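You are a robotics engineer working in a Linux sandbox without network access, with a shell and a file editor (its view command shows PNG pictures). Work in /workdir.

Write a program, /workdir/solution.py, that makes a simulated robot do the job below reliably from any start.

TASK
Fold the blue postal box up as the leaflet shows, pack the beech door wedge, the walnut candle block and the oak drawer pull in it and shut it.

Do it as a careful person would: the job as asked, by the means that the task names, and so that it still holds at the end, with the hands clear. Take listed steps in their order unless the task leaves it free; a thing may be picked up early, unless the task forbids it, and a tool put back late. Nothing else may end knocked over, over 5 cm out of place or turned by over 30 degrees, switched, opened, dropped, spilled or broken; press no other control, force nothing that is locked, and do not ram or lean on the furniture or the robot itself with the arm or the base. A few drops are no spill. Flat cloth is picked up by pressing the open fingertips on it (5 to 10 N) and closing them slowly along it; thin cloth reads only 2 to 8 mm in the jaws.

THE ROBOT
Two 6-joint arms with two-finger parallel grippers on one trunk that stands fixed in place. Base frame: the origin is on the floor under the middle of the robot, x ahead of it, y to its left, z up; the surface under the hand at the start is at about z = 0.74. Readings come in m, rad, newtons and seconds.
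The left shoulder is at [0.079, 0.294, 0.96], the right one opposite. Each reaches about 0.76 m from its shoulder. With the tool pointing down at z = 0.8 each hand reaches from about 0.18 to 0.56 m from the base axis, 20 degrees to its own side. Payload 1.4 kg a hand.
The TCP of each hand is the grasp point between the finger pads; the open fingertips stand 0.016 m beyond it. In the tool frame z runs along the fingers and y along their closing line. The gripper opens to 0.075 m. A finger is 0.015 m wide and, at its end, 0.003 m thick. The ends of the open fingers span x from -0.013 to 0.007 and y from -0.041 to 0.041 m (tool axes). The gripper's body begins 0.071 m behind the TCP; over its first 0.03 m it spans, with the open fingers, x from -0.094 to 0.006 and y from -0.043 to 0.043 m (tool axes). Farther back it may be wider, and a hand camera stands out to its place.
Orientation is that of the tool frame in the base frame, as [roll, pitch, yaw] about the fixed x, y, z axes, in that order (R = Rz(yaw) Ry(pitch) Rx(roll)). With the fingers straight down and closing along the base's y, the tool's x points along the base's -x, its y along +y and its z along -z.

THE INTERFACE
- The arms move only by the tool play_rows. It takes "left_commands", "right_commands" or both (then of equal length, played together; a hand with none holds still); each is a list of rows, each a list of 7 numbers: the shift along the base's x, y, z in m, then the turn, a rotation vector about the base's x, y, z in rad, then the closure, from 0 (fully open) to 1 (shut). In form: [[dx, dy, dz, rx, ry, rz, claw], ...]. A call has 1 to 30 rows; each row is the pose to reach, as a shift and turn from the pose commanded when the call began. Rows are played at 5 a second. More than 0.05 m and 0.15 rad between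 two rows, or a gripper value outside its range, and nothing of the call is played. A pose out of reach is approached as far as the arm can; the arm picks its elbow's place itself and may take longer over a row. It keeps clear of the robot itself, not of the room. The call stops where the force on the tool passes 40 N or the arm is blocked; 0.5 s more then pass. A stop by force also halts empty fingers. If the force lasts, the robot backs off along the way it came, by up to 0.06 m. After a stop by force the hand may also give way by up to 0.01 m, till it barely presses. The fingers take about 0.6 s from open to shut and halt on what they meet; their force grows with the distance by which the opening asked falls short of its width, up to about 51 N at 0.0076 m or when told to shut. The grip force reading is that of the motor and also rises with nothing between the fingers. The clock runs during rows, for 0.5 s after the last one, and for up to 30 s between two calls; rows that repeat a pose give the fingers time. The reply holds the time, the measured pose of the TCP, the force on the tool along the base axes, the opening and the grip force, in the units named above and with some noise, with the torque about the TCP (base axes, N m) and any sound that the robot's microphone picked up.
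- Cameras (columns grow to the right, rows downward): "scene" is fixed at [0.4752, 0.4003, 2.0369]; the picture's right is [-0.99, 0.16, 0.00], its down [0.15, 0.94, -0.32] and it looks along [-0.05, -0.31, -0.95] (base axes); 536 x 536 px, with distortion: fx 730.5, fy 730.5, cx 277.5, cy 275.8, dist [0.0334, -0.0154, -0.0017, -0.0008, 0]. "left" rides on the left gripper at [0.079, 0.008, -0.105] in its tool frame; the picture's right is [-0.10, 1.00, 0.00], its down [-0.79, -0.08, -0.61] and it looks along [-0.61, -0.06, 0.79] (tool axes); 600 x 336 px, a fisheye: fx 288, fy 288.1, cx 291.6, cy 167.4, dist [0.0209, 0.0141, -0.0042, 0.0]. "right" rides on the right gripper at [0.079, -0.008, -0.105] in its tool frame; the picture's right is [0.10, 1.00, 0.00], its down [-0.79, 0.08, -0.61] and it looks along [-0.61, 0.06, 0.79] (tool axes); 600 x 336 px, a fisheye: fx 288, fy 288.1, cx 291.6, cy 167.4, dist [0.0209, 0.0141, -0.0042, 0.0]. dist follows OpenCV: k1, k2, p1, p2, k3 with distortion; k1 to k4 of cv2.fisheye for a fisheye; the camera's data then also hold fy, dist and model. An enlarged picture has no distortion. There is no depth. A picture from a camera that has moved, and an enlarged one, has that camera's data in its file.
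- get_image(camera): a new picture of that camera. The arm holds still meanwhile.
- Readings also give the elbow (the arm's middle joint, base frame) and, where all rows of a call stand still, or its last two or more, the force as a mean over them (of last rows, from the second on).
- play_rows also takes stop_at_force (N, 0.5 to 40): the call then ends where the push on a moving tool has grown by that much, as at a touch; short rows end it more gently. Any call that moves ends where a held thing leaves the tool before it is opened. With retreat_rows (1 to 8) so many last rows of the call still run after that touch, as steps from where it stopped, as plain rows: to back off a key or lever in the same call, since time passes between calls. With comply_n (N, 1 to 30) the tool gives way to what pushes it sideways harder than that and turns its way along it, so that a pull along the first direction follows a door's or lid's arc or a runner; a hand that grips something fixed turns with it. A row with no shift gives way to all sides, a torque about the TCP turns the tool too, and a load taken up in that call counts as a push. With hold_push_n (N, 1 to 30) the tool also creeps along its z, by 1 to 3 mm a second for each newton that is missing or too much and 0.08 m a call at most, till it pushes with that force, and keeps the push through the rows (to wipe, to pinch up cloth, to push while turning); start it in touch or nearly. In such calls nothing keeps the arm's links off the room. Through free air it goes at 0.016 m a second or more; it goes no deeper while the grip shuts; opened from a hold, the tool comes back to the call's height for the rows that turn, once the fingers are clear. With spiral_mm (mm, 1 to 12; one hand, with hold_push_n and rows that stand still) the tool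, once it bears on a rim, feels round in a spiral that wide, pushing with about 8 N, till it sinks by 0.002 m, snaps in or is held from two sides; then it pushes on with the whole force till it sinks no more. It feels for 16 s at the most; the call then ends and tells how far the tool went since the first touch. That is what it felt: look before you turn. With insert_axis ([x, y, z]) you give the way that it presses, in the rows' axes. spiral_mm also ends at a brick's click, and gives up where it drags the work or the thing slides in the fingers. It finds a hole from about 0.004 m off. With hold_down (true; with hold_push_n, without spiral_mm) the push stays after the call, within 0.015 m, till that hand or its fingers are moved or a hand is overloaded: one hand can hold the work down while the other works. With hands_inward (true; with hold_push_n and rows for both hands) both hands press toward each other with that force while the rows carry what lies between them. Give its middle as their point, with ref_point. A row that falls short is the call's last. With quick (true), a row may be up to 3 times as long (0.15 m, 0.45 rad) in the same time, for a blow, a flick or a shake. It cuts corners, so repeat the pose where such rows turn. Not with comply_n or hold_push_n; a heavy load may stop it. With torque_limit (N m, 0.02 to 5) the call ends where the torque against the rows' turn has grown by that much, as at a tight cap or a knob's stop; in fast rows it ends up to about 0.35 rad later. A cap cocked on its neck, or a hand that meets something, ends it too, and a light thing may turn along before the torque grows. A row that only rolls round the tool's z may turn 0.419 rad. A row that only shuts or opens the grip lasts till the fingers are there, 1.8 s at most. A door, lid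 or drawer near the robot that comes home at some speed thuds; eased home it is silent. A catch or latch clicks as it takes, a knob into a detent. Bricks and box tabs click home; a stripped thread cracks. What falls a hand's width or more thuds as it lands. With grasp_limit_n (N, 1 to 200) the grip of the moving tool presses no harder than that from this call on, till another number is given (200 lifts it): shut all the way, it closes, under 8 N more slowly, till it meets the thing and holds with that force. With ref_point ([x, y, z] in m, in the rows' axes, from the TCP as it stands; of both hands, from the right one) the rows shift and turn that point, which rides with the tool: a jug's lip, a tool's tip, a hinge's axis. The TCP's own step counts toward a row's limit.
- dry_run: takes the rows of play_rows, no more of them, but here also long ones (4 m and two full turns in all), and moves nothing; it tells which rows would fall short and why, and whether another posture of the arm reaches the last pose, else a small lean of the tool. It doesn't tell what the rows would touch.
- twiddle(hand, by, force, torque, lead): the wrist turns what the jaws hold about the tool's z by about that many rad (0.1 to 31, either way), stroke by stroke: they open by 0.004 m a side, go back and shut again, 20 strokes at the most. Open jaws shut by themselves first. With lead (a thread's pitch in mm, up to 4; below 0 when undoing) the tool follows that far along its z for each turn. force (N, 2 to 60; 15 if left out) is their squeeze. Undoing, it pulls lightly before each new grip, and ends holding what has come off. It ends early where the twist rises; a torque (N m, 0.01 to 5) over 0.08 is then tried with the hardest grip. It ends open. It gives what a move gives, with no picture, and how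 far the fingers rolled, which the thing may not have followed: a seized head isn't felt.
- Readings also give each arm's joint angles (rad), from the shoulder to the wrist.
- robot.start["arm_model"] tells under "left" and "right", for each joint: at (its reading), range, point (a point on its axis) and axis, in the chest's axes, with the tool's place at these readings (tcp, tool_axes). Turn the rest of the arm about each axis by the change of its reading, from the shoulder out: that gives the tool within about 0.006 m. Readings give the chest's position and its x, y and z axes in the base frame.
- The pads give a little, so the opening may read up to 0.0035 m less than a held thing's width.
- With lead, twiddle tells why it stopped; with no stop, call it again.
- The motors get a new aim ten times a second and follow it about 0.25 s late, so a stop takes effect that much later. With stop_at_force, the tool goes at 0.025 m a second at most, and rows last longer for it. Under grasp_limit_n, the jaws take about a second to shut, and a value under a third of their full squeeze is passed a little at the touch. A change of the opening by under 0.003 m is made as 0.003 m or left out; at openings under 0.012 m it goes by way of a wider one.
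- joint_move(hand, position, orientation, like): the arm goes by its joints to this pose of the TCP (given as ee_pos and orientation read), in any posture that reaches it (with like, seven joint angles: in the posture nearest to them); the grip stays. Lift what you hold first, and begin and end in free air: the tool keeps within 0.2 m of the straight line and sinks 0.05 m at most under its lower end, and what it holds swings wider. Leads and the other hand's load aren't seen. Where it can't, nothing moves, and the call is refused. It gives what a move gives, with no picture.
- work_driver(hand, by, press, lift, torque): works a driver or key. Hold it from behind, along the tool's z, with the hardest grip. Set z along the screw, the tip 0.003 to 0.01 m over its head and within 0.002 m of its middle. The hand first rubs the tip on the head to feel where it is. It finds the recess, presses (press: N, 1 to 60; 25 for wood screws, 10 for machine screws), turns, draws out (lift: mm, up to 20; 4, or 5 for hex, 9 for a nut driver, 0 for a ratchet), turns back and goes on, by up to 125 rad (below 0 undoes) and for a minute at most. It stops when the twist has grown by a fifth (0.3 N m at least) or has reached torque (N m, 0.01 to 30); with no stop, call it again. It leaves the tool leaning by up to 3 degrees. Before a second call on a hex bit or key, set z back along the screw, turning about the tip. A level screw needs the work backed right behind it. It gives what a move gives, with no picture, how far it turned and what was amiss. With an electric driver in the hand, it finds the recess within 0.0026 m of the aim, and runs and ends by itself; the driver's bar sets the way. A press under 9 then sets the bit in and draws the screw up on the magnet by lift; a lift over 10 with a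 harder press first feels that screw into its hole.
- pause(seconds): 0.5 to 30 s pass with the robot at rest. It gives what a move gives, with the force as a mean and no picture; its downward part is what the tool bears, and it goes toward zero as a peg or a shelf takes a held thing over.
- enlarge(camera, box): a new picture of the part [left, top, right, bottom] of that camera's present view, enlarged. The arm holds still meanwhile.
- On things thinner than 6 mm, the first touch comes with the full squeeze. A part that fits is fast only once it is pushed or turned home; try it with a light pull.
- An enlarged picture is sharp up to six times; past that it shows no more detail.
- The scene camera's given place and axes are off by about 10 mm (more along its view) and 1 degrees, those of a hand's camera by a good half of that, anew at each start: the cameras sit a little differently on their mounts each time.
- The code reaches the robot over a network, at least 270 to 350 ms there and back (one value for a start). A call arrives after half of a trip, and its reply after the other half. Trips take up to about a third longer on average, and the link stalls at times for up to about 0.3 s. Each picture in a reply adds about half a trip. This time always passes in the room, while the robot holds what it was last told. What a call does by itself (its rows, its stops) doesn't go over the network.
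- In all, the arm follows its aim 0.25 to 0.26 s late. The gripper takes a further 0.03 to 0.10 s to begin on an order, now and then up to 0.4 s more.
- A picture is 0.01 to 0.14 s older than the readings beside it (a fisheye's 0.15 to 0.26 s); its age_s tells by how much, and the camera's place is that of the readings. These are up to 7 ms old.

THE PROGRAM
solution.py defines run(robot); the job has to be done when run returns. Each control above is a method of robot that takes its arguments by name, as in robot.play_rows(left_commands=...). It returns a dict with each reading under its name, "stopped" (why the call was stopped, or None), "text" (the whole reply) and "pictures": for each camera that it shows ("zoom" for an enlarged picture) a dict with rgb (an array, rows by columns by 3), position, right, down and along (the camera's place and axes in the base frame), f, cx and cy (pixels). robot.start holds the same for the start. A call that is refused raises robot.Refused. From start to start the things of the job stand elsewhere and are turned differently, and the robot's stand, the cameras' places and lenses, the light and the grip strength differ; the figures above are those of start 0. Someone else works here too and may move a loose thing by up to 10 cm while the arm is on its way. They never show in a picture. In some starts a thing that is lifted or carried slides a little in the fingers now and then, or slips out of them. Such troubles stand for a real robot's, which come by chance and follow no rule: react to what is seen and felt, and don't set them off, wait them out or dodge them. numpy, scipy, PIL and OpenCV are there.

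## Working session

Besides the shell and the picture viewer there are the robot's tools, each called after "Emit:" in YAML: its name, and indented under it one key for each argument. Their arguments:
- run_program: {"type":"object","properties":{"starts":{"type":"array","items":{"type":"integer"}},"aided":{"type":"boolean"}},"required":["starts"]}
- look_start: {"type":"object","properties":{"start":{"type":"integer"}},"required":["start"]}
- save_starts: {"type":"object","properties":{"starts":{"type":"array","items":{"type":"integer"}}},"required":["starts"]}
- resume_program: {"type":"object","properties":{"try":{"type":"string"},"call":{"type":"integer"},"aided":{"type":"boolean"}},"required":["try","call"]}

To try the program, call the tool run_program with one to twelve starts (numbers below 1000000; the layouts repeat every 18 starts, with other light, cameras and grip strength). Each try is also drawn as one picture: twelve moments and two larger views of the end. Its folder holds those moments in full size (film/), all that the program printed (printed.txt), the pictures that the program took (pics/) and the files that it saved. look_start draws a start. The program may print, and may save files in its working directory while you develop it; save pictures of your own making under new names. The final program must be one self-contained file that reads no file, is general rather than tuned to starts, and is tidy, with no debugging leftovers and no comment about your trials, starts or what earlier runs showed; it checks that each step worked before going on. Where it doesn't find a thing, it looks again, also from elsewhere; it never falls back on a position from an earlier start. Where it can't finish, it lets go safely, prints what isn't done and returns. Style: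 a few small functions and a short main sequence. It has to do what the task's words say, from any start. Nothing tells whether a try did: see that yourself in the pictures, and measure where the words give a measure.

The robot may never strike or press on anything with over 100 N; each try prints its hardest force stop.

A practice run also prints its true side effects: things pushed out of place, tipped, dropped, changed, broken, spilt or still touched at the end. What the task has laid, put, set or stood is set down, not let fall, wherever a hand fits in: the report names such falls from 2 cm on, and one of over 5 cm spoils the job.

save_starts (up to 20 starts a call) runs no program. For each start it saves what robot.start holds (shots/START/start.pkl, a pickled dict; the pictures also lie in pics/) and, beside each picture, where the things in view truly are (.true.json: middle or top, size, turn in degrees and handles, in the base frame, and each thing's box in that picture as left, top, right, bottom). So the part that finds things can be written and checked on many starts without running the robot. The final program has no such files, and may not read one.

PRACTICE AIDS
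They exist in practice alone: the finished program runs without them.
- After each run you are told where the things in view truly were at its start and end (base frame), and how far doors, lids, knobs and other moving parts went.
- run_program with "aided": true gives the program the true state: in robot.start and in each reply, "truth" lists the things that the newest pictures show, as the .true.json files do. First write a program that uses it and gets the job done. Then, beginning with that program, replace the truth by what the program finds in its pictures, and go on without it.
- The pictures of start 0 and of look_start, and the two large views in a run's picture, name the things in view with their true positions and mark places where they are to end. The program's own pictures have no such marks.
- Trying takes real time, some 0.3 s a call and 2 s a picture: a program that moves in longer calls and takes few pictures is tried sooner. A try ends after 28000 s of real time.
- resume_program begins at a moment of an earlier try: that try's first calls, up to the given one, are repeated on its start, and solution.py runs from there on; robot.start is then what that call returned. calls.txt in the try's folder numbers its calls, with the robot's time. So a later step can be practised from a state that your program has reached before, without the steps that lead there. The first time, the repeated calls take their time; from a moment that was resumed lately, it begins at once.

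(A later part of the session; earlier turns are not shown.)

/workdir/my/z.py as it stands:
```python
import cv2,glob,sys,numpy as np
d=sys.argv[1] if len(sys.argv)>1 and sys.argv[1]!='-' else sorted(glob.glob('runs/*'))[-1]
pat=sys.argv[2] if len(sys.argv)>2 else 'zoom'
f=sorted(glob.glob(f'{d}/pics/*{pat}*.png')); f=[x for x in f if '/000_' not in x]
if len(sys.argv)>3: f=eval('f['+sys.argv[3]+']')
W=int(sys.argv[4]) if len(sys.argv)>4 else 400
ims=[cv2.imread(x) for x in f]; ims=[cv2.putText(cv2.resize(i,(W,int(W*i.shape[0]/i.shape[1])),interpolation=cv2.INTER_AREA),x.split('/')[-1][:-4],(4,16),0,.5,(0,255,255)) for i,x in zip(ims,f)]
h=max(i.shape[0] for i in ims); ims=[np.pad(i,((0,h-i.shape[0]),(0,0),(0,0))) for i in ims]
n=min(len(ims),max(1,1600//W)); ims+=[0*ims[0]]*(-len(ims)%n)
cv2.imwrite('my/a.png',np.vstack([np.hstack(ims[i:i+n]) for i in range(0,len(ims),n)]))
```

```bash
cd /workdir && cat src/e_see.py src/f_move.py src/g_shape.py src/h_plan.py
```

```text
# ---------------------------------------------------------------- seeing the blank

def blue_edges(picture, T, points, along, outward, reach):
    """Looks across model edges for the step from blue to not blue: found?, its pixel, the edge's normal."""
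    if "blue" not in picture:
        rgb = cv2.GaussianBlur(picture["rgb"].astype(np.float32), (0, 0), 0.7)
        picture["blue"] = rgb[..., 2] - rgb[..., 0], blueness(rgb)
    at = project(picture, T, points)
    normal = unit((project(picture, T, points + 1e-3 * along) - at)[:, ::-1] * [1, -1] + 1e-9)
    normal *= np.sign(((project(picture, T, points + 1e-3 * outward) - at) * normal).sum(1))[:, None]
    steps = np.arange(-reach - 4, reach + 4.01, 0.5)
    level, hue = (sample(image, at[:, None] + normal[:, None] * steps[:, None]) for image in picture["blue"])
    fall = np.where((hue[:, 2:-14] > 0.12) & (hue[:, 14:-2] < -0.04), level[:, 6:-10] - level[:, 10:-6], 0)
    best = np.clip(fall.argmax(1), 1, fall.shape[1] - 2)
    a, b, c = (fall[np.arange(len(best)), best + d] for d in (-1, 0, 1))
    offset = steps[8:-8][best] + 0.25 * (a - c) / np.minimum(a - 2 * b + c, -1e-6)
    return (b > 8) & (a > 0) & (c > 0) & (b >= a) & (b >= c), at + normal * offset[:, None], normal


def sight_blank(picture, guess, reaches=(30, 20, 10, 5, 3, 2)):
    """The camera's pose over the flat blank, and the root of its certainty; None if it doesn't fit."""
    x, spread = np.zeros(6), np.r_[[0.02] * 3, [0.1] * 3]
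    for reach in reaches:
        found, pixels, normal = blue_edges(picture, guess @ small_pose(x), RIM, np.cross(Z, RIM_OUT), RIM_OUT, reach)
        if found.sum() < 40:
            return None

        def misfit(x):
            off = project(picture, guess @ small_pose(x), RIM[found]) - pixels[found]
            return np.r_[(off * normal[found]).sum(1), x / spread * reach / 5]
        fit = least_squares(misfit, x, loss="cauchy", f_scale=reach / 5, x_scale=spread, max_nfev=15)
        x = fit.x
    if np.median(np.abs(fit.fun[:-6])) > 0.4:
        return None
    doubt = inv(fit.jac.T @ fit.jac) * 0.6 ** 2 + np.diag(np.r_[[0.0005] * 3, [0.002] * 3] ** 2)
    return guess @ small_pose(x), np.linalg.cholesky(inv(doubt)).T


def fingertip_pixels(arm, pictures):
    """The open fingers' ends, which stay put while the blue card moves behind them."""
    hue = np.percentile([blueness(p["rgb"]) for p in pictures], 75, axis=0).astype(np.float32)
    level = np.percentile([p["rgb"][..., 2] - p["rgb"][..., 0].astype(float) for p in pictures], 75, axis=0)
    ends = []
    for x, y in project(pictures[0], arm.mount, FINGER_ENDS).astype(int):
        window = np.s_[y - 30:y + 40, x - 35:x + 35]
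        patch = cv2.resize(level[window], None, fx=4, fy=4, interpolation=cv2.INTER_CUBIC)
        dark = np.uint8(patch < np.median(level[window][hue[window] > 0.12]) / 2)
        _, labels, stats, _ = cv2.connectedComponentsWithStats(dark)
        rows, columns = np.nonzero(labels == 1 + stats[1:, 4].argmax())
        top = rows < rows.min() + 6
        ends.append([x - 35 + (columns[top].mean() + 0.5) / 4 - 0.5, y - 30 + rows.min() / 4 - 0.5])
    return np.array(ends)


FINGER_ENDS = np.array([[0.0055, -0.0385, -0.002], [0.0055, 0.0385, -0.002]])


def fit_arms(sights, ends, blank):
    """Sets the arms' errors so that all their views of the blank agree; gives the blank's pose."""
    arms = list(ends)

    def misfit(x):
        seen_from = inv(flat_pose(*x[:3]))
        out = [x[3:], (x[:3] - blank) / [0.02, 0.02, 0.05]]
        for arm, error in zip(arms, x[3:].reshape(-1, 5, 6) * ARM_SPREAD):
            q, way, seen, root = (np.array(column) for column in zip(*sights[arm]))
            mount = arm.mount @ small_pose(error[2])
            off = inv(seen) @ seen_from @ arm.tip(q, way, error) @ mount
            out.append((root @ np.c_[off[:, :3, 3], turn_of(off[:, :3, :3])][..., None]).ravel())
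            picture, pixels = ends[arm]
            out.append((project(picture, mount, FINGER_ENDS) - pixels).ravel() / 0.4)
        return np.concatenate(out)
    fit = least_squares(misfit, np.r_[blank, np.zeros(30 * len(arms))], loss="soft_l1", f_scale=2.5, max_nfev=25,
                        x_scale=np.r_[0.01, 0.01, 0.02, np.ones(30 * len(arms))])
    for arm, error in zip(arms, fit.x[3:].reshape(-1, 5, 6) * ARM_SPREAD):
        arm.error = error
    log("fit", fit.cost, len(fit.fun), fit.x[:3], [a.error * 1e3 for a in arms])
    return fit.x[:3]


# ---------------------------------------------------------------- moving

def between(A, B, fractions):
    s = np.asarray(fractions)[:, None]
    return pose(turn(s * turn_of(B[:3, :3] @ A[:3, :3].T)) @ A[:3, :3], A[:3, 3] + s * (B[:3, 3] - A[:3, 3]))


def timed(poses, speed):
    """Poses a row apart along a way through the given ones (a repeat lasts a row), and their places among those."""
    lengths = [max(np.linalg.norm(B[:3, 3] - A[:3, 3]) / speed, np.linalg.norm(turn_of(B[:3, :3] @ A[:3, :3].T))
                   / min(0.55, 8 * speed), 0.2 * np.allclose(A, B), 1e-6) for A, B in zip(poses, poses[1:])]
    marks = np.r_[0, np.cumsum(lengths)]
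    steps = np.r_[np.ones(int(np.ceil(marks[-1] * 5 - 0.4))), 0.4]
    times = np.cumsum(steps) / steps.sum() * marks[-1]
    places = np.interp(times, marks, np.arange(len(poses)))
    legs = np.minimum(places.astype(int), len(lengths) - 1)
    return np.array([between(poses[k], poses[k + 1], [s - k])[0] for k, s in zip(legs, places)]), places


def resampled(values, places):
    return np.array([np.interp(places, np.arange(len(values)), column) for column in np.transpose(values)]).T


class Hands:
    """Both arms, moved in true coordinates."""

    def __init__(self, robot):
        self.robot = robot
        self.arms = self.left, self.right = Arm(robot.start, "left"), Arm(robot.start, "right")
        self.heard = ""

    def take(self, reply):
        for arm in self.arms:
            arm.take(reply)
        return reply

    def play(self, paths, claws=None, pushes=None, **options):
        """Plays joint paths, a row for each entry, for one arm or both."""
        count = max(len(path) for path in paths.values())
        plans = {}
        for arm, path in paths.items():
            index = np.minimum(np.arange(count), len(path) - 1)
            path = np.asarray(path)[index]
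            push = np.broadcast_to((pushes or {}).get(arm, 0.0), (index[-1] + 1, 3))[index]
            aims = np.clip(arm.aims(path) + arm.strain(path, push), *(arm.range + [.004, -.004]).T)
            arm.goal, arm.push = path[-1], push[-1]
            plans[arm] = np.c_[aims, np.broadcast_to((claws or {}).get(arm, arm.claw), index[-1] + 1)[index].clip(0, 1)]
        return self.send(plans, **options)

    def send(self, plans, **options):
        plans = spaced(plans)
        for first in range(0, len(next(iter(plans.values()))), 30):
            part = {arm: plan[first:first + 30] for arm, plan in plans.items()}
            rows = {arm.side + "_commands": arm.rows(plan[:, :6], plan[:, 6]) for arm, plan in part.items()}
            reply = self.take(self.robot.play_rows(**rows, **options))
            for arm, plan in part.items():
                arm.aim, arm.claw = plan[-1, :6], plan[-1, 6]
            if reply["stopped"]:
                log("STOPPED", reply["stopped"])
                for arm in self.arms:
                    arm.rest()
                break
        return reply

    def line(self, arm, poses, speed=0.12, width=None, push=np.zeros(3), rest=1, hold=0, **options):
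        """Takes the fingertips along straight lines through poses, with an opening and a push at each.

        With hold, the other hand presses down that hard, and against the push."""
        steps, places = timed([arm.tip(arm.goal), *poses], speed)
        path, margin = arm.solve(steps)
        if margin[-1] < -0.02:
            raise Failed("a hand can't reach")
        claw = arm.claw if width is None else 1 - np.asarray(width) / JAW
        extras = np.c_[np.broadcast_to(claw, len(poses)), np.broadcast_to(push, (len(poses), 3))]
        extras = resampled(np.vstack([np.r_[arm.claw, arm.push], extras]), places)
        index = np.minimum(np.arange(len(path) + rest), len(path) - 1)
        paths, pushes = {arm: path[index]}, {arm: extras[index, 1:]}
        if hold:
            other = self.other(arm)
            paths[other], pushes[other] = other.goal + 0 * paths[arm], pushes[arm] * [-0.6, -0.6, 0] - hold * Z
        return self.play(paths, {arm: extras[index, 0]}, pushes, **options)

    def swing(self, ways, widths=None):
        """Takes arms through free air by their joints, together, through the given joint angles."""
        ways = {arm: np.vstack([arm.goal, way]) for arm, way in ways.items()}
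        fine = np.linspace(0, len(next(iter(ways.values()))) - 1, 121)
        seconds = 1e-6
        for arm, way in ways.items():
            T = arm.read(resampled(way, fine))
            seconds = np.maximum(seconds, np.maximum(
                np.linalg.norm(np.diff(T[:, :3, 3], axis=0), axis=1) / 0.2,
                np.linalg.norm(turn_of(T[1:, :3, :3] @ np.swapaxes(T[:-1, :3, :3], 1, 2)), axis=1) / 0.65))
        steps = np.r_[0.6, np.ones(int(seconds.sum() * 5)), 0.5, 0.2, 0]
        places = np.interp(np.cumsum(steps) / steps.sum() * seconds.sum(), np.r_[0, np.cumsum(seconds)], fine)
        self.play({arm: resampled(way, places) for arm, way in ways.items()},
                  {arm: 1 - width / JAW for arm, width in (widths or {}).items()})
        astray = [arm for arm in ways if arm.recall_aim()]
        if astray:
            self.play({arm: [arm.goal] * 3 for arm in astray})

    def other(self, arm):
        return self.left if arm is self.right else self.right

    def settle(self, arm, T, within=0.001, tries=3):
        """Corrects the hand's place in free air till it is within so much of the pose."""
        for _ in range(tries):
            if np.linalg.norm(arm.tip()[:3, 3] - T[:3, 3]) < within:
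                break
            self.send({arm: np.tile(np.r_[arm.nudged(arm.solve(T)[0]), arm.claw], (2, 1))})

    def wait(self, seconds):
        self.take(self.robot.pause(seconds=seconds))

    def picture(self, arm):
        return self.robot.get_image(camera=arm.side)["pictures"][arm.side]


def spaced(plans):
    """Puts rows in between wherever a step would be too long for the robot."""
    plans = {arm: np.vstack([np.r_[arm.aim, arm.claw], plan]) for arm, plan in plans.items()}
    need = 0
    for arm, plan in plans.items():
        T = arm.read(plan[:, :6]) @ pose(p=-TIP * Z)
        need = np.maximum.reduce([need + 0 * plan[1:, 0], np.linalg.norm(np.diff(T[:, :3, 3], axis=0), axis=1) / 0.047,
                                  np.linalg.norm(turn_of(T[1:, :3, :3] @ np.swapaxes(T[:-1, :3, :3], 1, 2)), axis=1) / 0.144])
    at = np.concatenate([k + np.arange(1, n + 1) / n for k, n in enumerate(need.astype(int) + 1)])
    return {arm: resampled(plan, at) for arm, plan in plans.items()}


# ---------------------------------------------------------------- clearances

def beads(a, b, r0, r1, n):
    return np.linspace([*a, r0], [*b, r1], n) / 1e3


# Balls (x, y, z, radius) in the fingertips' frame that fill one finger and the rest of a hand.
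FINGER = np.vstack([beads((3.5, 1, -2), (2, 4, -28), 2, 4.5, 3), beads((-3.5, 1, -2), (-22, 4, -28), 2, 4.5, 3),
                    beads((0, 7, -42), (-29, 7, -42), 7.5, 7, 2), beads((-4, 10, -57), (-46, 10, -57), 11, 10, 3),
                    beads((-5, 12, -74), (-85, 12, -76), 12, 11, 4)])
HAND = np.vstack([beads((-7, y, -95), (-79, y, -95), 17, 17, 4) for y in (-28, 0, 28)]
                 + [beads((-44, 0, -124), (-44, 0, -194), 31, 31, 3), beads((-82, 0, -117), (-82, 0, -117), 18, 18, 1),
                    beads((5, 0, -133), (55, 0, -133), 12, 12, 3), beads((85, 0, -130), (85, 0, -130), 21, 21, 1)])
EXTREMES = [3, 11, 14, 19]       # the balls of a hand that stand out farthest
TIPS = 12                        # so many of an arm's balls, the first ones, are meant to touch things
CHEST = (np.eye(4), np.array([-0.16, -0.46, 0.835]), np.array([0.16, 0.46, 0.893]))


def arm_balls(arm, q, width):
    """Middles and radii of the balls that fill an arm, but for its shoulder."""
    q = q + arm.error[0]
    shoulder, elbow, fore, wrist = np.moveaxis(arm.skeleton(q)[0][..., None, :], -3, 0)
    across = heading(arm.sign * q[..., :1] + np.pi / 2)
    up, out = np.cross(unit(fore - elbow), across), np.cross(unit(wrist - fore), across)
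    s = np.linspace(0, 1, 6)[:, None]
    links = np.concatenate([shoulder + (elbow - shoulder) * s[3:], elbow + (fore - elbow) * s + 0.058 * (1 - s) * up,
                            (fore + wrist) / 2, wrist + 0.052 * out], -2)
    sides = np.tile([1, -1], len(FINGER))[:, None]
    hand = np.vstack([np.repeat(FINGER, 2, 0) * np.c_[sides ** 2, sides, sides ** 2, sides ** 2], HAND])
    spread = np.multiply.outer(width, np.vstack([sides * Y / 2, 0 * HAND[:, :3]]))
    middles = np.concatenate([apply(arm.read(q), hand[:, :3] + spread), links], -2)
    radii = np.r_[hand[:, 3], np.array([35, 40, 45, 42, 38, 35, 33, 33, 36, 34, 37]) / 1e3]
    return np.float32(apply(arm.footing(arm.error), middles)), np.float32(radii)


def gaps(balls, blocks):
    """How far each ball stays from the nearest of some blocks (pose, low corner, high corner)."""
    middles, radii = balls
    nearest = np.ones(middles.shape[:-1])
    for T, low, high in blocks:
        beyond = np.abs((middles - apply(T, (low + high) / 2)) @ T[:3, :3]) - (high - low) / 2
        nearest = np.minimum(nearest, np.sqrt((np.maximum(beyond, 0) ** 2).sum(-1)))
    return nearest - radii


def ball_gap(a, b):
    """How far two sets of balls stay apart."""
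    square = (a[0] ** 2).sum(-1)[..., :, None] + (b[0] ** 2).sum(-1)[..., None, :] - 2 * a[0] @ np.swapaxes(b[0], -1, -2)
    return ((np.sqrt(np.abs(square)) - b[1]).min(-1) - a[1]).min(-1)


def over_table(balls):
    return balls[0][..., 2] - balls[1] - TABLE


# ---------------------------------------------------------------- planning

Stroke = namedtuple("Stroke", "poses widths pushes speed")      # of the fingertips, in the box's frame
Work = namedtuple("Work", "strokes holds press cost how")       # the other hand may press on one of the holds
Plan = namedtuple("Plan", "room arm work hold")                 # hold: the other hand's pose in the box's frame
AMPLE = 0.02                                                    # more room than this is no better
HOLD, HOVER = 15.0, 0.06                                        # the holding hand's push, and its height before
HOLD_TURNS = np.array([(yaw, toward, lean) for yaw in rad(np.arange(0, 360, 24)) for lean in rad([12, 30, 45])
                       for toward in rad(np.arange(0, 360, 30 if lean > 0.3 else 90))])


def stroke(frame, R, points, widths, pushes=(0, 0, 0), speed=0.08, side=np.zeros(3)):
    """The pad of the finger on that side (with none, the middle) goes through points of a frame."""
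    points = np.atleast_2d(points)
    widths = np.broadcast_to(widths, len(points))
    aside = R[..., 1] * np.sign(R[..., 1] @ side)[..., None] * widths[:, None] / 2
    return Stroke(frame @ pose(R, points - aside), widths, np.broadcast_to(pushes, points.shape) @ frame[:3, :3].T, speed)


def corner_drop(R):
    """How far the fingertips' lowest corner lies under their middle."""
    return 0.006 * np.abs(R[..., 2, 0])


def elbow_room(arm, T, width, push, things, panels):
    """The balls of an arm at some poses and at its aims for them, and the room that it has, in m or tens of rad."""
    q, margin = arm.solve(T)
    aim = q + arm.strain(q, push)
    balls, aimed = arm_balls(arm, q, width), arm_balls(arm, aim, width)
    margin = np.minimum.reduce([margin, arm.margin(aim), 2.25 - q[..., 2]])
    card = np.minimum(gaps(balls, panels), over_table(balls))[..., TIPS:].min(-1)
    give = np.linalg.norm(aimed[0][..., 0, :] - balls[0][..., 0, :], axis=-1)
    room = np.minimum.reduce([(margin - 0.03) / 10, card + 0.004, gaps(balls, things).min(-1) - 0.008,
                              gaps(aimed, [CHEST]).min(-1) - 0.008, (0.135 - give) / 2])
    return q, np.stack([balls[0], aimed[0]]), balls[1], room


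def best_hold(arm, box, points, press, things, panels, swept):
    """The best pose to press on one of the points, clear of the balls that the other arm sweeps."""
    if not len(points):
        return -1, None
    R = leaning(*HOLD_TURNS.T)
    down = pose(R[:, None], apply(box.T, points) + corner_drop(R)[:, None, None] * Z).reshape(-1, 4, 4)
    cost = np.add.outer(0.004 * HOLD_TURNS[:, 2], 0.0004 * np.arange(len(points))).ravel()
    able = arm.solve(down)[1] > 0.1
    best = -1, None
    if not able.any():
        return best
    down, cost = down[able], cost[able]
    _, middles, radii, room = elbow_room(arm, np.stack([down, raised(down, HOVER)]), 0, [[box.T[:3, :3] @ press], [0 * Z]], things, panels)
    room = np.minimum(room.min(0), AMPLE) - cost
    for batch in np.array_split(np.argsort(-room), len(room) // 40 + 1):
        if room[batch[0]] <= best[0] + 0.001:
            break
        apart = np.minimum(ball_gap((middles[:, 0, batch], radii), swept).min(0),
                           ball_gap((middles[0, 1, batch], radii), [part[:len(radii)] for part in swept]))
        score = np.minimum(room[batch], apart - 0.01 - cost[batch])
        if score.max() > best[0]:
            best = score.max(), inv(box.T) @ down[batch[score.argmax()]]
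    return best


def joined(works):
    """The poses, openings and pushes of each work, as arrays."""
    return [np.array([np.concatenate([s[k] for s in work.strokes]) for work in works]) for k in range(3)]


def hopes(arms, places, works):
    """For each place of the box, the most room that the joints and the robot's chest leave to any of the works."""
    poses, widths, pushes = joined(works)
    best = np.full(len(places), -1.0)
    for arm in arms:
        T = places[:, None, None] @ poses
        q, margin = arm.solve(T)
        room = (np.minimum(margin, 2.25 - q[..., 2]) - 0.03) / 10
        room = np.minimum(room, gaps((apply(T, HAND[EXTREMES, :3]), HAND[EXTREMES, 3]), [CHEST]).min(-1) - 0.008)
        best = np.maximum(best, (np.minimum(room.min(-1), AMPLE) - [work.cost for work in works]).max(-1))
    return best


def choose(arms, box, things, works, moving=(), states=()):
    """The arm and the way of working that leave the most room, with a hold for the other hand if one is asked for.

    The panels named moving pass through the given states of the box."""
    standing = box.blocks([name for name in PANELS if name not in moving])
    passing = standing + [block for state in states for block in state.blocks(moving)]
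    poses, widths, pushes = joined(works)
    options = []
    for arm in arms:
        q, middles, radii, room = elbow_room(arm, box.T @ poses, widths, pushes @ box.T[:3, :3].T, things, standing)
        room = np.minimum(room.min(1), AMPLE) - [work.cost for work in works] - (np.abs(np.diff(q, axis=1)).max((1, 2)) > 2)
        options += [(room[k], arm, work, middles[:, k], radii) for k, work in enumerate(works)]
    best = Plan(-1, None, None, None)
    for room, arm, work, middles, radii in sorted(options, key=lambda option: -option[0])[:12]:
        if room <= max(best.room + 0.002, -0.015):
            break
        hold = None
        if work.holds is not None:
            other = arms[1 - arms.index(arm)]
            held, hold = best_hold(other, box, work.holds, work.press, things, passing, outstanding(middles, radii))
            room = min(room, held - work.cost)
        if room > best.room:
            best = Plan(room, arm, work, hold)
    return best


def outstanding(middles, radii, count=7):
    """The balls of a few of an arm's postures, the first one first, that stand for all of them."""
    middles = middles.reshape(-1, len(radii), 3)
    picked = [0]
    for _ in range(count - 1):
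        picked.append(np.abs(middles[:, None] - middles[picked]).max((2, 3)).min(1).argmax())
    return middles[picked].reshape(-1, 3), np.tile(radii, count)


def standby(arm):
    """Joint angles with the hand out of the way, on its own side."""
    return arm.solve(pose(upright(np.pi + 0.7 * np.sign(arm.foot[1])), [0.25, np.sign(arm.foot[1]) * 0.48, 0.98]))[0]


def route(arms, goals, widths, things, panels):
    """Joint angles for both arms to pass through on the way to their goals, clear of all things and of each other."""
    ends = np.array([[arm.goal for arm in arms], [goals.get(arm, arm.goal) for arm in arms]])
    free = np.array([arm in goals for arm in arms])[:, None]
    away = np.array([standby(arm) for arm in arms])
    rng = np.random.default_rng(0)
    best = np.inf, None
    for spread in (0, 0.1, 0.2, 0.3, 0.4, 0.4, 0.6, 0.6):
        count = 60 if spread else 1
        share = np.sort(rng.uniform(-0.3, 1.3, (count, 2, 2, 1)), 1).clip(0, 1) if spread else np.reshape([.3, .6], (1, 2, 1, 1))
        vias = ends[0] + share * (ends[1] - ends[0])
        vias += free * spread * (rng.uniform(0, 2, (count, 1, 2, 1)) ** 2 / 2 * (away - vias)
                                 + rng.normal(size=(count, 1, 2, 6)) * 0.6 - np.array([0, 1, 1, -2, 0, 0]) / 3)
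        ways = np.concatenate([np.broadcast_to(ends[:1], (count, 1, 2, 6)), vias, np.broadcast_to(ends[1:], (count, 1, 2, 6))], 1)
        q = np.concatenate([np.linspace(ways[:, k], ways[:, k + 1], 9, axis=1) for k in range(3)], 1)
        balls = [arm_balls(arm, q[:, :, k], max(arm.width, widths.get(arm, 0))) for k, arm in enumerate(arms)]
        rooms = [ball_gap(*balls) - 0.01]
        for k, arm in enumerate(arms):
            rooms += [gaps(balls[k], things).min(-1) - 0.01, np.minimum(gaps(balls[k], panels), over_table(balls[k])).min(-1),
                      arm.margin(q[:, :, k]) / 5]
        rooms = np.array(rooms)
        lack = (np.minimum(np.minimum(rooms[..., :1], rooms[..., -1:]) - 0.003, 0.015) - rooms).max((0, 2)).clip(0)
        cost = 1000 * lack + (np.abs(np.diff(ways, axis=1)) * [2, 2, 1, 1, 1, 1]).max((2, 3)).sum(1)
        if cost.min() < best[0]:
            best = cost.min(), ways[cost.argmin()], lack[cost.argmin()]
        if best[2] < 0.001:
            break
    log("route", spread, best[0], best[2])
    if best[2] > 0.012:
        raise Failed("no free way for the arms")
    return {arm: best[1][1:, k] for k, arm in enumerate(arms) if arm in goals}
```

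```bash
cd /workdir && cat src/i_ops.py src/j_job.py src/dev.py; cat b.sh my/l.sh my/e15.py my/e16.py
```

```text
# ---------------------------------------------------------------- folding a panel up from the table

CREASE = {"side": 0.25, "fron": 0.28, "wing": 0.23, "flap": 0.25}     # N m that break each kind of crease


def arc(radius, angles, along=0.0):
    angles = np.atleast_1d(angles)
    return np.c_[radius * np.cos(angles), along + 0 * angles, radius * np.sin(angles)]


class Pad:
    """The pad of the outer finger at a panel's edge; places and forces are in the frame of the panel's crease."""
    width = 0.04

    def __init__(self, name, R, along):
        self.name, self.R, self.along = name, R, along
        self.r = 0.1068 if name == "front" else depth(name)
        self.force = CREASE[name[:4]] / self.r
        self.press = max(2.6 * self.force, 8)
        self.low = (corner_drop(R) - CARD / 2) * Z

    def stroke(self, box, points, pushes=(0, 0, 0), speed=0.06):
        return stroke(box.crease(self.name), self.R, points, self.width, pushes, speed, X)

    def place(self, box, arm):
        T = inv(box.T @ box.crease(self.name)) @ arm.tip()
        return T[:3, 3] + T[:3, 1] * np.sign(T[0, 1]) * self.width / 2

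    def beside(self, height):
        return np.array([self.r + 0.007, self.along, height]) + self.low

    def lifting(self, box):
        """Lands beside the flat panel, presses on its edge and takes it up by friction."""
        edge, up = np.array([self.r, self.along, 0]) + self.low, rad([2, 10, 25, 45])
        inward = self.press * np.array([1, 1, 0.7, 0.5] if self.name == "front" else [1, 1, 0.9, 0.7])
        lead = up * (0.9 if self.name == "front" else 0.7)
        return [self.stroke(box, [self.beside(h) for h in (0.015, 0.004, 0, 0)], np.outer([0, 0, -3, -4], Z), 0.05),
                self.stroke(box, [edge] * 3, [[-4, 0, -3], [-7, 0, -3], [-self.press, 0, -2]], 0.02),
                self.stroke(box, arc(self.r - 0.003, up, self.along) + self.low,
                            arc(-inward, lead) + arc(self.force * np.array([0.3, 0.8, 1, 1]), lead + np.pi / 2), 0.04)]

    def entering(self, box):
        """Gets under the raised edge."""
        edge = np.array([self.r, self.along, 0.001]) + self.low
        return [self.stroke(box, [self.beside(h) for h in (0.03, 0.003, 0.001)]),
                self.stroke(box, [edge] * 2, [[-2, 0, 0], [-self.force - 1, 0, 0]], 0.03)]

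    def behind(self, angles):
        """Where the pad's end is with the panel at these angles."""
        angles = np.atleast_1d(angles)
        high = np.interp(angles, rad([60, 90]), [0, 1])[:, None]
        sink = np.outer(np.interp(angles, rad([0, 10, 60]), [0, 0.006, 0.009]), Z)
        return (arc(self.r - 0.009 * high[:, 0], angles, self.along) + arc(CARD / 2, angles - np.pi / 2)
                - (1 - high) * sink + corner_drop(self.R) * Z)

    def pushes(self, angles):
        angles = np.atleast_1d(angles)
        inward = np.interp(angles, rad([10, 30, 55, 75]), [1.3, 1, 0.4, 0])
        onward = np.interp(angles, rad([35, 80, 125, 150]), [1.1, 0.7, 0.7, 1.2])
        return self.force * (arc(-inward, angles) + arc(onward, angles + np.pi / 2))

    def bending(self, box, angles, offset=0):
        return self.stroke(box, self.behind(angles) + offset, self.pushes(angles))

    def leaving(self, box, angle):
        back = self.behind(np.linspace(angle - rad(10), 0.5 * angle - rad(10), 5))
        return self.stroke(box, [*back, back[-1] * [1, 1, 0] + (self.r + 0.025) * Z], speed=0.08)


def pad_works(box, name, until):
    frame = box.crease(name)
    places = {"side": (0, 0.045, -0.045), "wing": np.array([0.225, 0.205, 0.245]) * frame[1, 1],
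              "flap": (0, 0.035, -0.035), "fron": (0, 0.018, -0.018)}[name[:4]]
    works = []
    for along in places:
        holds = apply(frame, [[-back, along + aside, CARD / 2] for back in (0.085, 0.11) for aside in (0, 0.018, -0.018)])
        for yaw in (np.pi / 2, -np.pi / 2):
            for pitch in (0, 15, -15, 30, -30):
                pad = Pad(name, leaning(yaw, 0, rad(5)) @ about(1, rad(pitch)), along)
                strokes = [pad.stroke(box, pad.beside(0.05)), pad.lifting(box)[2],
                           pad.bending(box, np.linspace(rad(60), until, 4)), pad.leaving(box, until)]
                works.append(Work(strokes, holds, 0.6 * pad.press * frame[:3, 0] - 20 * Z, abs(pitch) / 8e3, pad))
    return works


def fold_up(bench, name, until, dwell=0.5):
    """Lifts a panel and bends it so far over that it stays up."""
    states = [bench.box.folded({name: angle}) for angle in np.linspace(rad(45), until, 4)]
    plan = bench.plan(pad_works(bench.box, name, until), family(name), states)
    arm, pad = plan.arm, plan.work.how
    bench.begin(plan)
    bench.look(arm)
    for _ in range(4):
        if bench.box.angles[name] > rad(5):
            break
        for s in pad.lifting(bench.box):
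            bench.do(arm, s, hold=20)
        bench.do(arm, pad.stroke(bench.box, pad.beside(0.04)), hold=10)
        bench.box.angles[name] = rad(10)
        bench.look(arm)
    else:
        raise Failed("the " + name + " doesn't come up")
    for s in pad.entering(bench.box):
        bench.do(arm, s, hold=HOLD)
    offset, angle = np.zeros(3), bench.box.angles[name]
    for _ in range(14):
        goal = min(angle + rad(20 if angle < 0.9 else 45), until)
        angles = np.linspace(angle, goal, 4)[1:] if goal - angle > 0.4 else goal
        bench.do(arm, pad.bending(bench.box, angles, offset), hold=HOLD)
        place = pad.place(bench.box, arm)
        offset += 0.5 * (pad.behind(goal)[0] - place) * [1, 0, 1]
        angle = max(np.arctan2(place[2] - corner_drop(pad.R), place[0]) + CARD / 2 / pad.r, angle + rad(5) * (angle < 1))
        log("   angle", np.degrees(angle), "offset", offset * 1e3)
        if angle > until - rad(2):
            break
    bench.hands.wait(dwell); log(tr())
    bench.do(arm, pad.leaving(bench.box, angle), hold=10)
    bench.box.angles[name] = sprung(angle)
    bench.look(arm)
    bench.end(plan)


# ---------------------------------------------------------------- the ears

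def ear_stroke(box, name, angles, width, flip, lean, height=0.032, speed=0.07):
    """The jaws stand astride an ear and turn with it about its crease."""
    wall = "side" + name[-1]
    frame = box.folded({wall: np.pi / 2}).crease(name)
    out = arc(1, angles) @ frame[:3, :3].T
    yaw = azimuth(out * flip)
    R = upright(yaw) @ about(1, -(heading(yaw) @ lean))
    points = frame[:3, 3] * [1, 1, 0] + (0.039 + 0.005 * flip) * out + np.multiply.outer(height + 0 * yaw, Z)
    return Stroke(pose(R, points), width + 0 * yaw, 0 * points, speed)


def ear_works(box, name, until):
    side, end = (1 if name[-1] == "+" else -1), (1 if name[0] == "b" else -1)
    holds = [[u, v, CARD] for u, v in ((-0.03 * side, -0.04 * end), (0, -0.11 * end), (0.05, -0.17), (-0.05, -0.17),
                                       (0.06, 0.18), (-0.06, 0.18), (0.06, 0.27), (-0.06, 0.27))]
    start, works = box.angles[name], []
    for last in (until, rad(125), rad(95)):
        for flip in (1, -1):
            for lean in (0 * X, 0.3 * X, -0.3 * X, 0.3 * Y, -0.3 * Y):
                how = flip, lean
                strokes = [ear_stroke(box, name, start, 0.03, *how, 0.075), ear_stroke(box, name, start, 0.03, *how),
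                           ear_stroke(box, name, np.linspace(start, last, 7), 0.004, *how),
                           ear_stroke(box, name, sprung(last), 0.02, *how, 0.075)]
                if last > start * 1.75 + 0.3:
                    works.append(Work(strokes, holds, -10 * Z, 0.012 * (last < until) + 0.004 * (until - last) + 0.005 * np.linalg.norm(lean), (last, how)))
    return works


def sprung(angle):
    """Where a crease comes to rest that was bent so far."""
    return 0.57 * (angle - rad(12))


def fold_ear(bench, name, until, dwell=4):
    wall = "side" + name[-1]
    plan = bench.plan(ear_works(bench.box, name, until), [name], [bench.box.folded({name: a}) for a in rad([45, 90, 135])])
    arm, (last, how) = plan.arm, plan.work.how
    bench.begin(plan)
    bench.look(arm)
    box, start = bench.box, bench.box.angles[name]
    bench.do(arm, ear_stroke(box, name, [start] * 2, 0.03, *how, np.array([0.05, 0.032])))
    bench.do(arm, ear_stroke(box, name, [start] * 4, 0.0035, *how))
    for part in np.array_split(np.linspace(start, last, 12), 3):
        bench.do(arm, ear_stroke(box, name, part, 0.0035, *how))
    bench.hands.wait(dwell)
    bench.do(arm, ear_stroke(box, name, np.linspace(last, sprung(last), 6), np.linspace(0.008, 0.016, 6), *how))
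    bench.do(arm, ear_stroke(box, name, sprung(last), 0.02, *how, 0.075))
    bench.box.angles[name] = sprung(last)
    bench.look(arm)
    bench.end(plan)


# ---------------------------------------------------------------- the front wall

class Roller:
    """The inner finger, which raises the front wall and rolls its top over the ears; the outer one backs the wall."""

    def __init__(self, R):
        self.R = R

    def stroke(self, box, points, widths=0.045, pushes=(0, 0, 0), speed=0.06):
        return stroke(box.crease("front"), self.R, points + corner_drop(self.R) * Z, widths, pushes, speed, -X)

    def place(self, box, arm):
        T = inv(box.T @ box.crease("front")) @ arm.tip()
        return T[:3, 3] - T[:3, 1] * np.sign(T[0, 1]) * arm.width / 2 - corner_drop(self.R) * Z

    def raising(self, box, angles):
        return self.stroke(box, arc(0.107, angles) + [0.006, 0, -0.018], pushes=arc(1.5, angles + np.pi / 2))

    def on_top(self, bends):
        """Where the finger is with the inner wall turned so far from upright."""
        bends = np.atleast_1d(bends)
        back = np.outer(np.interp(bends, rad([60, 120]), [0.003, 0]), X)
        return 0.0508 * Z + arc(0.0069, np.pi / 2 + bends / 2) + arc(0.031, np.pi / 2 + bends) + arc(CARD / 2, bends) + back

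    def rolling(self, box, bends, offset=0):
        bends = np.atleast_1d(bends)
        points = self.on_top(bends)
        pushes = arc(-np.interp(bends, rad([30, 70]), [7, 5]), bends) - np.outer(np.interp(bends, rad([0, 50]), [3, 0]), Z)
        pushes[:, 0] = np.minimum(pushes[:, 0], 0)
        widths = np.interp(bends, rad([95, 115]), [0.012, 0.002]) - points[:, 0]
        return self.stroke(box, points + offset, np.where(bends < rad(80), 0.05, widths), pushes)


def roll_works(box):
    holds = [[u, v, CARD] for v in (0.05, 0.11, 0.18, 0.26) for u in (0, 0.02, -0.02)]
    works = []
    for yaw in (np.pi / 2, -np.pi / 2):
        for pitch in (0, 15, -15, 30, -30):
            roller = Roller(upright(yaw) @ about(1, rad(pitch)))
            first = arc(0.107, box.angles["front"]) + [0.02, 0, 0.02]
            strokes = [roller.stroke(box, first), roller.raising(box, rad([45, 90])), roller.rolling(box, rad([10, 60, 100, 175]))]
            works.append(Work(strokes, holds, np.array([0, -4.2, -HOLD]), abs(pitch) / 8e3, roller))
    return works


def roll_front(bench):
    states = [bench.box.folded({"front": a, "rim": b, "inner": b}) for a, b in rad([[45, 0], [90, 0], [90, 25], [90, 50]])]
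    plan = bench.plan(roll_works(bench.box), family("front"), states)
    arm, roller = plan.arm, plan.work.how
    bench.begin(plan)
    bench.look(arm)
    box = bench.box
    bench.do(arm, roller.stroke(box, arc(0.107, box.angles["front"]) + [0.02, 0, -0.018]), hold=HOLD)
    bench.do(arm, roller.raising(box, np.linspace(box.angles["front"], np.pi / 2, 4)), hold=HOLD)
    offset, bend = np.zeros(3), 0
    for _ in range(14):
        goal = min(bend + rad(25), rad(175))
        bench.do(arm, roller.rolling(box, goal, offset), hold=HOLD)
        place = roller.place(box, arm)
        offset += 0.5 * (roller.on_top(goal)[0] - place) * [1, 0, 1]
        bends = rad(np.arange(0, 181))
        bend = bends[np.linalg.norm(roller.on_top(bends) - place * [1, 0, 1], axis=1).argmin()]
        log("   bend", np.degrees(bend), "place", place * 1e3, "offset", offset * 1e3)
        if bend > rad(150):
            break
    low = roller.on_top(rad(180))
    bench.do(arm, roller.stroke(box, np.tile(low + [0.005, 0, 0], (6, 1)), 0.0), hold=10)
    bench.do(arm, roller.stroke(box, low + [[-0.007, 0, 0], [-0.007, 0, 0], [-0.007, 0, 0.06]], 0.025), hold=10)
    bench.look(arm)
    bench.end(plan)


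# ---------------------------------------------------------------- moving the box

def wall_grips(box):
    """Ways to take the box by a wall that stands: poses of the fingertips in its frame."""
    grips = []
    for name in ("side+", "side-"):
        if box.angles[name] > rad(60):
            frame = box.crease(name)
            for along in (0, 0.04, -0.04):
                for yaw in (np.pi / 2, -np.pi / 2):
                    grips += [frame @ pose(upright(yaw) @ about(1, rad(pitch)), [0, along, 0.03]) for pitch in (0, 25, -25)]
    return grips


def slide(bench, goal):
    """Takes the box by a wall and slides it to another place."""
    way = inv(bench.box.T) @ between(bench.box.T, goal, np.linspace(0, 1, 7))
    works = []
    for grip in wall_grips(bench.box):
        poses = np.array([raised(grip, 0.045), *(way @ grip), raised(way[-1] @ grip, 0.045)])
        works.append(Work([Stroke(poses, np.full(9, 0.04), np.zeros((9, 3)), 0.08)], None, None, 0.002 * abs(grip[2, 0]), grip))
    plan = bench.plan(works, list(PANELS), enough=-1)
    arm, grip = plan.arm, plan.work.how
    bench.begin(plan)
    bench.hands.line(arm, [bench.box.T @ grip], 0.08)
    bench.hands.line(arm, [bench.box.T @ grip] * 4, width=0, grasp_limit_n=15)
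    bench.hands.line(arm, bench.box.T @ way @ grip, 0.07)
    bench.hands.line(arm, [goal @ grip] * 3, width=0.025, grasp_limit_n=200)
    bench.hands.line(arm, [raised(goal @ grip, 0.045)], 0.08)
    bench.box.T = goal
    log("slid to", goal[:2, 3], np.degrees(azimuth(goal[:3, 0])))
    bench.look(arm)


# ---------------------------------------------------------------- the job

class Bench:
    """The hands, and what is known of the things before them."""

    def __init__(self, hands, box, leaflet, items):
        self.hands, self.box, self.leaflet, self.items = hands, box, leaflet, items

    def things(self):
        return [CHEST, *self.leaflet, *self.items.values()]

    def travel(self, poses, widths):
        goals = {arm: arm.solve(T)[0] if np.ndim(T) == 2 else T for arm, T in poses.items()}
        self.hands.swing(route(self.hands.arms, goals, widths, self.things(), self.box.blocks()), widths)

    def on_table(self, points):
        """How far points lie inside the part of the table that is known to be there."""
        edges = unit(np.roll(self.table, -1, 0) - self.table)
        inward = edges[:, ::-1] * [-1, 1]
        return (points[..., :2] @ inward.T - (self.table * inward).sum(1)).min(-1)

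    def plan_at(self, T, works, moving=(), states=()):
        """The best plan with the box standing at T."""
        holds = [None if w.holds is None else np.array(w.holds)[self.on_table(apply(T, w.holds)) > 0.01] for w in works]
        works = [w._replace(holds=points) for w, points in zip(works, holds)]
        return choose(self.hands.arms, Box(T, self.box.angles), self.things(), works, moving, [Box(T, s.angles) for s in states])

    def places(self, turns):
        """Where the box can slide to in a straight line, the nearest first, and how far that is."""
        here = np.r_[self.box.T[:2, 3], azimuth(self.box.T[:3, 0])]
        grid = np.stack(np.meshgrid(np.arange(0.28, 0.54, 0.02), np.arange(-0.27, 0.28, 0.03), here[2] + rad(turns)), -1).reshape(-1, 3)
        grid = grid[self.on_table(apply(flat_pose(*grid.T), 0.8 * self.box.corners(["floor"]))).min(-1) > 0]
        corners = self.box.corners()
        rim = np.vstack([corners, (corners + np.roll(corners, 1, 0)) / 2])
        way = flat_pose(*np.linspace(here + 0 * grid, grid, 7).T)
        clear = gaps((apply(way, rim), 0), [*self.leaflet, *self.items.values()]).min(-1)
        grid = grid[(clear >= np.minimum(clear[:, :1], [0] + [0.015] * 5 + [0.025]) - 0.001).all(1)]
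        far = np.linalg.norm((grid - here) * [1, 1, 0.2], axis=1)
        return flat_pose(*grid[np.argsort(far)].T), np.sort(far)

    def plan(self, works, moving=(), states=(), enough=0.008):
        """The best plan, if need be after the box is moved to a better place."""
        t0 = time.time()
        plan = self.plan_at(self.box.T, works, moving, states)
        if plan.room < enough:
            best = plan.room + 0.003, None
            places, far = self.places(np.arange(-60, 61, 12) if wall_grips(self.box) else np.zeros(1))
            hope = np.minimum(hopes(self.hands.arms, places, works), 0.014) - 0.03 * far
            for k in np.argsort(-hope)[:40]:
                if hope[k] < best[0] + 0.002:
                    break
                score = min(self.plan_at(places[k], works, moving, states).room, 0.014) - 0.03 * far[k]
                if score > best[0]:
                    best = score, places[k]
            log("search", plan.room, len(places), best[0], "%.1fs" % (time.time() - t0))
            if best[1] is not None:
                slide(self, best[1])
                plan = self.plan_at(self.box.T, works, moving, states)
        log("plan", moving[:1], plan.room, plan.arm and plan.arm.side, "%.1fs" % (time.time() - t0), describe(plan))
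        if plan.room < -0.006:
            raise Failed("the hands have no room")
        return plan

    def begin(self, plan):
        """Brings the working hand to its start, and has the other one press the card down or keep away."""
        arm, other, first = plan.arm, self.hands.other(plan.arm), plan.work.strokes[0]
        aside = standby(other) if plan.hold is None else raised(self.box.T @ plan.hold, HOVER)
        self.travel({arm: self.box.T @ first.poses[0], other: aside}, {arm: first.widths[0], other: 0})
        if plan.hold is not None:
            down = self.box.T @ plan.hold
            self.hands.line(other, [raised(down, 0.006), down, down, down], 0.06, push=np.outer([0, -1, -5, -10], Z))

    def look(self, arm):
        sync(self)

    def do(self, arm, s, **options):
        reply = self.hands.line(arm, self.box.T @ s.poses, s.speed, s.widths, s.pushes @ self.box.T[:3, :3].T, **options)
        note(self, arm, s)
        return reply

    def end(self, plan):
        if plan.hold is not None:
            other = self.hands.other(plan.arm)
            self.hands.line(other, [other.tip(), raised(other.tip(), HOVER)], 0.1)


# ---------------------------------------------------------------- DEV
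import pickle, time, os, traceback
np.set_printoptions(precision=3, suppress=True, linewidth=220)
_LOG = []
_DEV = dict(calls=0, t=0.0, truth={}, last=None)
def log(*a):
    line = f"[{_DEV['calls']} {_DEV['t']:.0f}s] " + " ".join(f"{x:.3f}" if isinstance(x, float) else str(x) for x in a)
    with open("log.txt", "a") as f: f.write(line + "\n")
_NAMES = {'right side':'side+','left side':'side-','right front ear':'front ear+','left front ear':'front ear-','right back ear':'back ear+','left back ear':'back ear-',
 'front wall':'front','wall top':'rim','inner wall':'inner','back wall':'back','lid':'lid','lid flap':'flap','right lid wing':'wing+','left lid wing':'wing-'}
class Spy:
    def __init__(s, robot):
        s.r = robot; s.start = robot.start; s.Refused = robot.Refused; s.note(robot.start)
    def note(s, r):
        _DEV['t'] = r.get('t', _DEV['t']); _DEV['last'] = r
        _DEV['seen'] = set()
        for t in r.get('truth') or []:
            n = t['name'].replace('blue postal box ', ''); n = _NAMES.get(n, n); _DEV['truth'][n] = t; _DEV['seen'].add(n)
    def __getattr__(s, n):
        def f(**k):
            r = getattr(s.r, n)(**k); _DEV['calls'] += 1; s.note(r)
            ex = [l for l in r['text'].split('\n') if not l.startswith(('left', 'right', 't:', 'taken', 'chest', 'stops so')) or 'short' in l]
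            if any(ex) and n != 'enlarge': log('TEXT', ex)
            return r
        return f
def tr(*names):
    T = _DEV['truth']; b = T.get('blue postal box')
    if not b: return ''
    now = {n: round(T[n]['now']) for n in PANELS if n in T}; now['box'] = (*np.round(np.array(b['centre'][:2])*1e3).astype(int).tolist(), b['yaw'], b['tilt'])
    old = _DEV.get('told', {}) if not names else {}; _DEV['told'] = now
    return " ".join(f"{n.replace(' ear','E')}={v}{'' if n in _DEV['seen'] or n == 'box' else '?'}" for n, v in now.items() if v != old.get(n, 0))
def true_box():
    T = _DEV['truth']; b = T['blue postal box']
    return Box(flat_pose(*b['centre'][:2], rad(b['yaw'])), {n: rad(T[n]['now']) for n in PANELS if n in T})
def save(name, *objs):
    hands = objs[0]; r = hands.robot; hands.robot = None
    pickle.dump((_DEV, objs), open(f"ck_{name}.pkl", "wb")); hands.robot = r
    log("CHECKPOINT", name, "call", _DEV['calls'])
def load(path, robot):
    class U(pickle.Unpickler):
        def find_class(s, m, n):
            return globals()[n] if n in globals() and isinstance(globals()[n], type) and not m.startswith(('numpy', 'scipy')) else super().find_class(m, n)
    d, objs = U(open(path, "rb")).load(); _DEV.update(d); objs[0].robot = Spy(robot)
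    for a in objs[0].arms:
        if np.shape(getattr(a, 'goal', 0)) != (6,): a.goal = a.q.copy()
    return objs
def publish():
    import sys, types
    m = types.ModuleType(Arm.__module__); m.__dict__.update(globals()); sys.modules[Arm.__module__] = m
def snap(hands, box=(0, 0, 536, 536)):
    return hands.robot.enlarge(camera='scene', box=list(box))['pictures']['zoom']
def run(robot):
    publish()
    try:
        main(robot)
    except Exception:
        log(traceback.format_exc()); print(traceback.format_exc()[-600:])
def describe(plan):
    if plan.arm is None: return ''
    d=lambda T: "p%s cam %.0f lean %.0f to %.0f" % (np.round(T[:3,3]*1e3), np.degrees(azimuth(T[:3,0])), np.degrees(np.arccos(-T[2,2])), np.degrees(azimuth(-T[:3,2])))
    return d(plan.work.strokes[0].poses[0]) + ('' if plan.hold is None else ' HOLD ' + d(plan.hold))
def note(B, arm, s):
    p = apply(inv(B.box.T), arm.tip()[:3, 3])
    log('  at', np.round(p*1e3).astype(int), 'off', np.round((p - s.poses[-1][:3, 3])*1e3).astype(int), 'w%.0f' % (arm.width*1e3), tr())
def true_box():
    T = _DEV['truth']; b = T['blue postal box']
    ang = {n: rad(T[n]['now']) for n in PANELS if n in T}
    x0 = np.r_[b['centre'][:2], rad(b['yaw'])]
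    m = Box(np.eye(4), ang); P = [np.zeros(2)]; Q = [b['centre'][:2]]
    for n in PANELS:
        if n in T and n in _DEV['seen'] and 'pivot' in T[n] and n[:4] != 'wing' and 'ear' not in n and abs(m.crease(n)[2,3]) < .003:
            P.append(m.crease(n)[:2, 3]); Q.append(T[n]['pivot'][:2])
    P = np.c_[np.array(P), np.zeros(len(P))]
    x = least_squares(lambda x: np.r_[(apply(flat_pose(*x), P)[:, :2] - Q).ravel(), (x[2]-x0[2])*.05], x0).x
    return Box(flat_pose(*x), ang)
def leaflet_blocks(x, y, yaw):
    T = flat_pose(x, y, yaw)
    return [(T @ pose(about(0, s * rad(20)), [0, s * 0.0965, 0]), np.array([-.21, -.004, 0]), np.array([.21, .004, .282])) for s in (1, -1)]
def true_items(G=np.eye(4)):
    return {n.split()[0]: (G @ flat_pose(*t['centre'][:2], rad(t['yaw'])), np.array(t['size']) * [-.5, -.5, 0], np.array(t['size']) * [.5, .5, 1])
            for n, t in _DEV['truth'].items() if n.split()[0] in ('beech', 'walnut', 'oak')}
def sync(B):
    if _DEV.get('mock'): return
    b = true_box(); B.box = Box(_DEV['G'] @ b.T, b.angles)
def bench(path, robot):
    B, = load(path, robot)[1:]
    if not hasattr(B, 'table'): B.table = hull(np.vstack([apply(flat_pose(.357,-.019,rad(153)), RIM), [T[:3,3] for T,a,b in B.items.values()], [apply(T, [x,0,0]) for T,a,b in B.leaflet for x in (-.21,.21)]]))
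    return B
def hull(P):
    return cv2.convexHull(np.float32(P[:, :2]))[:, 0].astype(float)
def keep(name, B): save(name, B.hands, B)
#!/bin/bash
cd /workdir; cat my/x.py my/$1.py > my/tmp.py; ./build.sh my/tmp.py && if [ -n "$2" ]; then python3 my/mock.py $2; fi
#!/bin/bash
d=$(ls -d /workdir/runs/* | sort | tail -1); echo $d; grep -v "^$" $d/log.txt | grep -Ev "${3:-zzzz}" | sed -e 's/np.float64//g; s/  */ /g; s/\[ /[/g; s/ tilt 0\b//; s/, 0.74[0-9]\]/]/; s/ [0-9]*s\]/]/' | cut -c1-${2:-220} | tail -${1:-40}
def main(robot):
    B=bench('/workdir/runs/035_start6/ck_ears.pkl',robot); log(tr(1))
    fold_ear(B,'back ear-',rad(165))
    keep('ears',B); log(tr(1))
    fold_up(B,'front',rad(80)); keep('front',B); log(tr(1))
    roll_front(B); keep('rolled',B); log(tr(1))
def main(robot):
    r=Spy(robot); log(tr(1)); log([ (k,v) for k,v in _DEV['truth']['inner'].items()])
    r.get_image(camera='left')
    def go(tag,dz,claw,n=3,**k):
        a=r.play_rows(left_commands=[[0,0,dz*min(1,(i+1)/2),0,0,0,claw] for i in range(n)],**k)
        log(tag,a['left_ee_pos'],a['left_force'],a['left_grip_width'],a['left_grasp_force'],tr('x')[:60])
    go('down',-.012,1); go('down',-.012,1); go('down',-.012,1)
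    go('loose',0,1-.0085/.075); go('loose',0,1-.0115/.075); go('tight',0,1); go('down',-.01,1)
    r.get_image(camera='left')
    go('up',.03,1-.025/.075,4); go('up',.04,1-.025/.075,4)
    r.get_image(camera='left')
```

```bash
cd /workdir && python3 my/z.py 037_start6 left; ls runs/037_start6 runs/037_start6/pics; cat runs/037_start6/printed.txt | tail -30; tail -20 runs/037_start6/calls.txt | cut -c1-200
```

```text
runs/037_start6:
calls.txt
film
film.png
log.txt
pics
printed.txt
solution.py

runs/037_start6/pics:
260_left.json
260_left.png
269_left.json
269_left.png
272_left.json
272_left.png
204 533.0 s play_rows
205 535.0 s play_rows
206 536.5 s play_rows
207 538.0 s play_rows
208 539.5 s play_rows
209 541.1 s play_rows
210 542.7 s play_rows
211 545.2 s play_rows
212 545.7 s get_image
213 547.4 s play_rows
214 548.9 s play_rows
215 550.4 s play_rows
216 552.4 s play_rows
217 554.0 s play_rows
218 555.4 s play_rows
219 557.0 s play_rows
220 557.3 s get_image
221 559.3 s play_rows
222 561.0 s play_rows
223 561.4 s get_imageTraceback (most recent call last):
  File "/workdir/my/z.py", line 8, in <module>
    h=max(i.shape[0] for i in ims); ims=[np.pad(i,((0,h-i.shape[0]),(0,0),(0,0))) for i in ims]
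ValueError: max() iterable argument is empty
```

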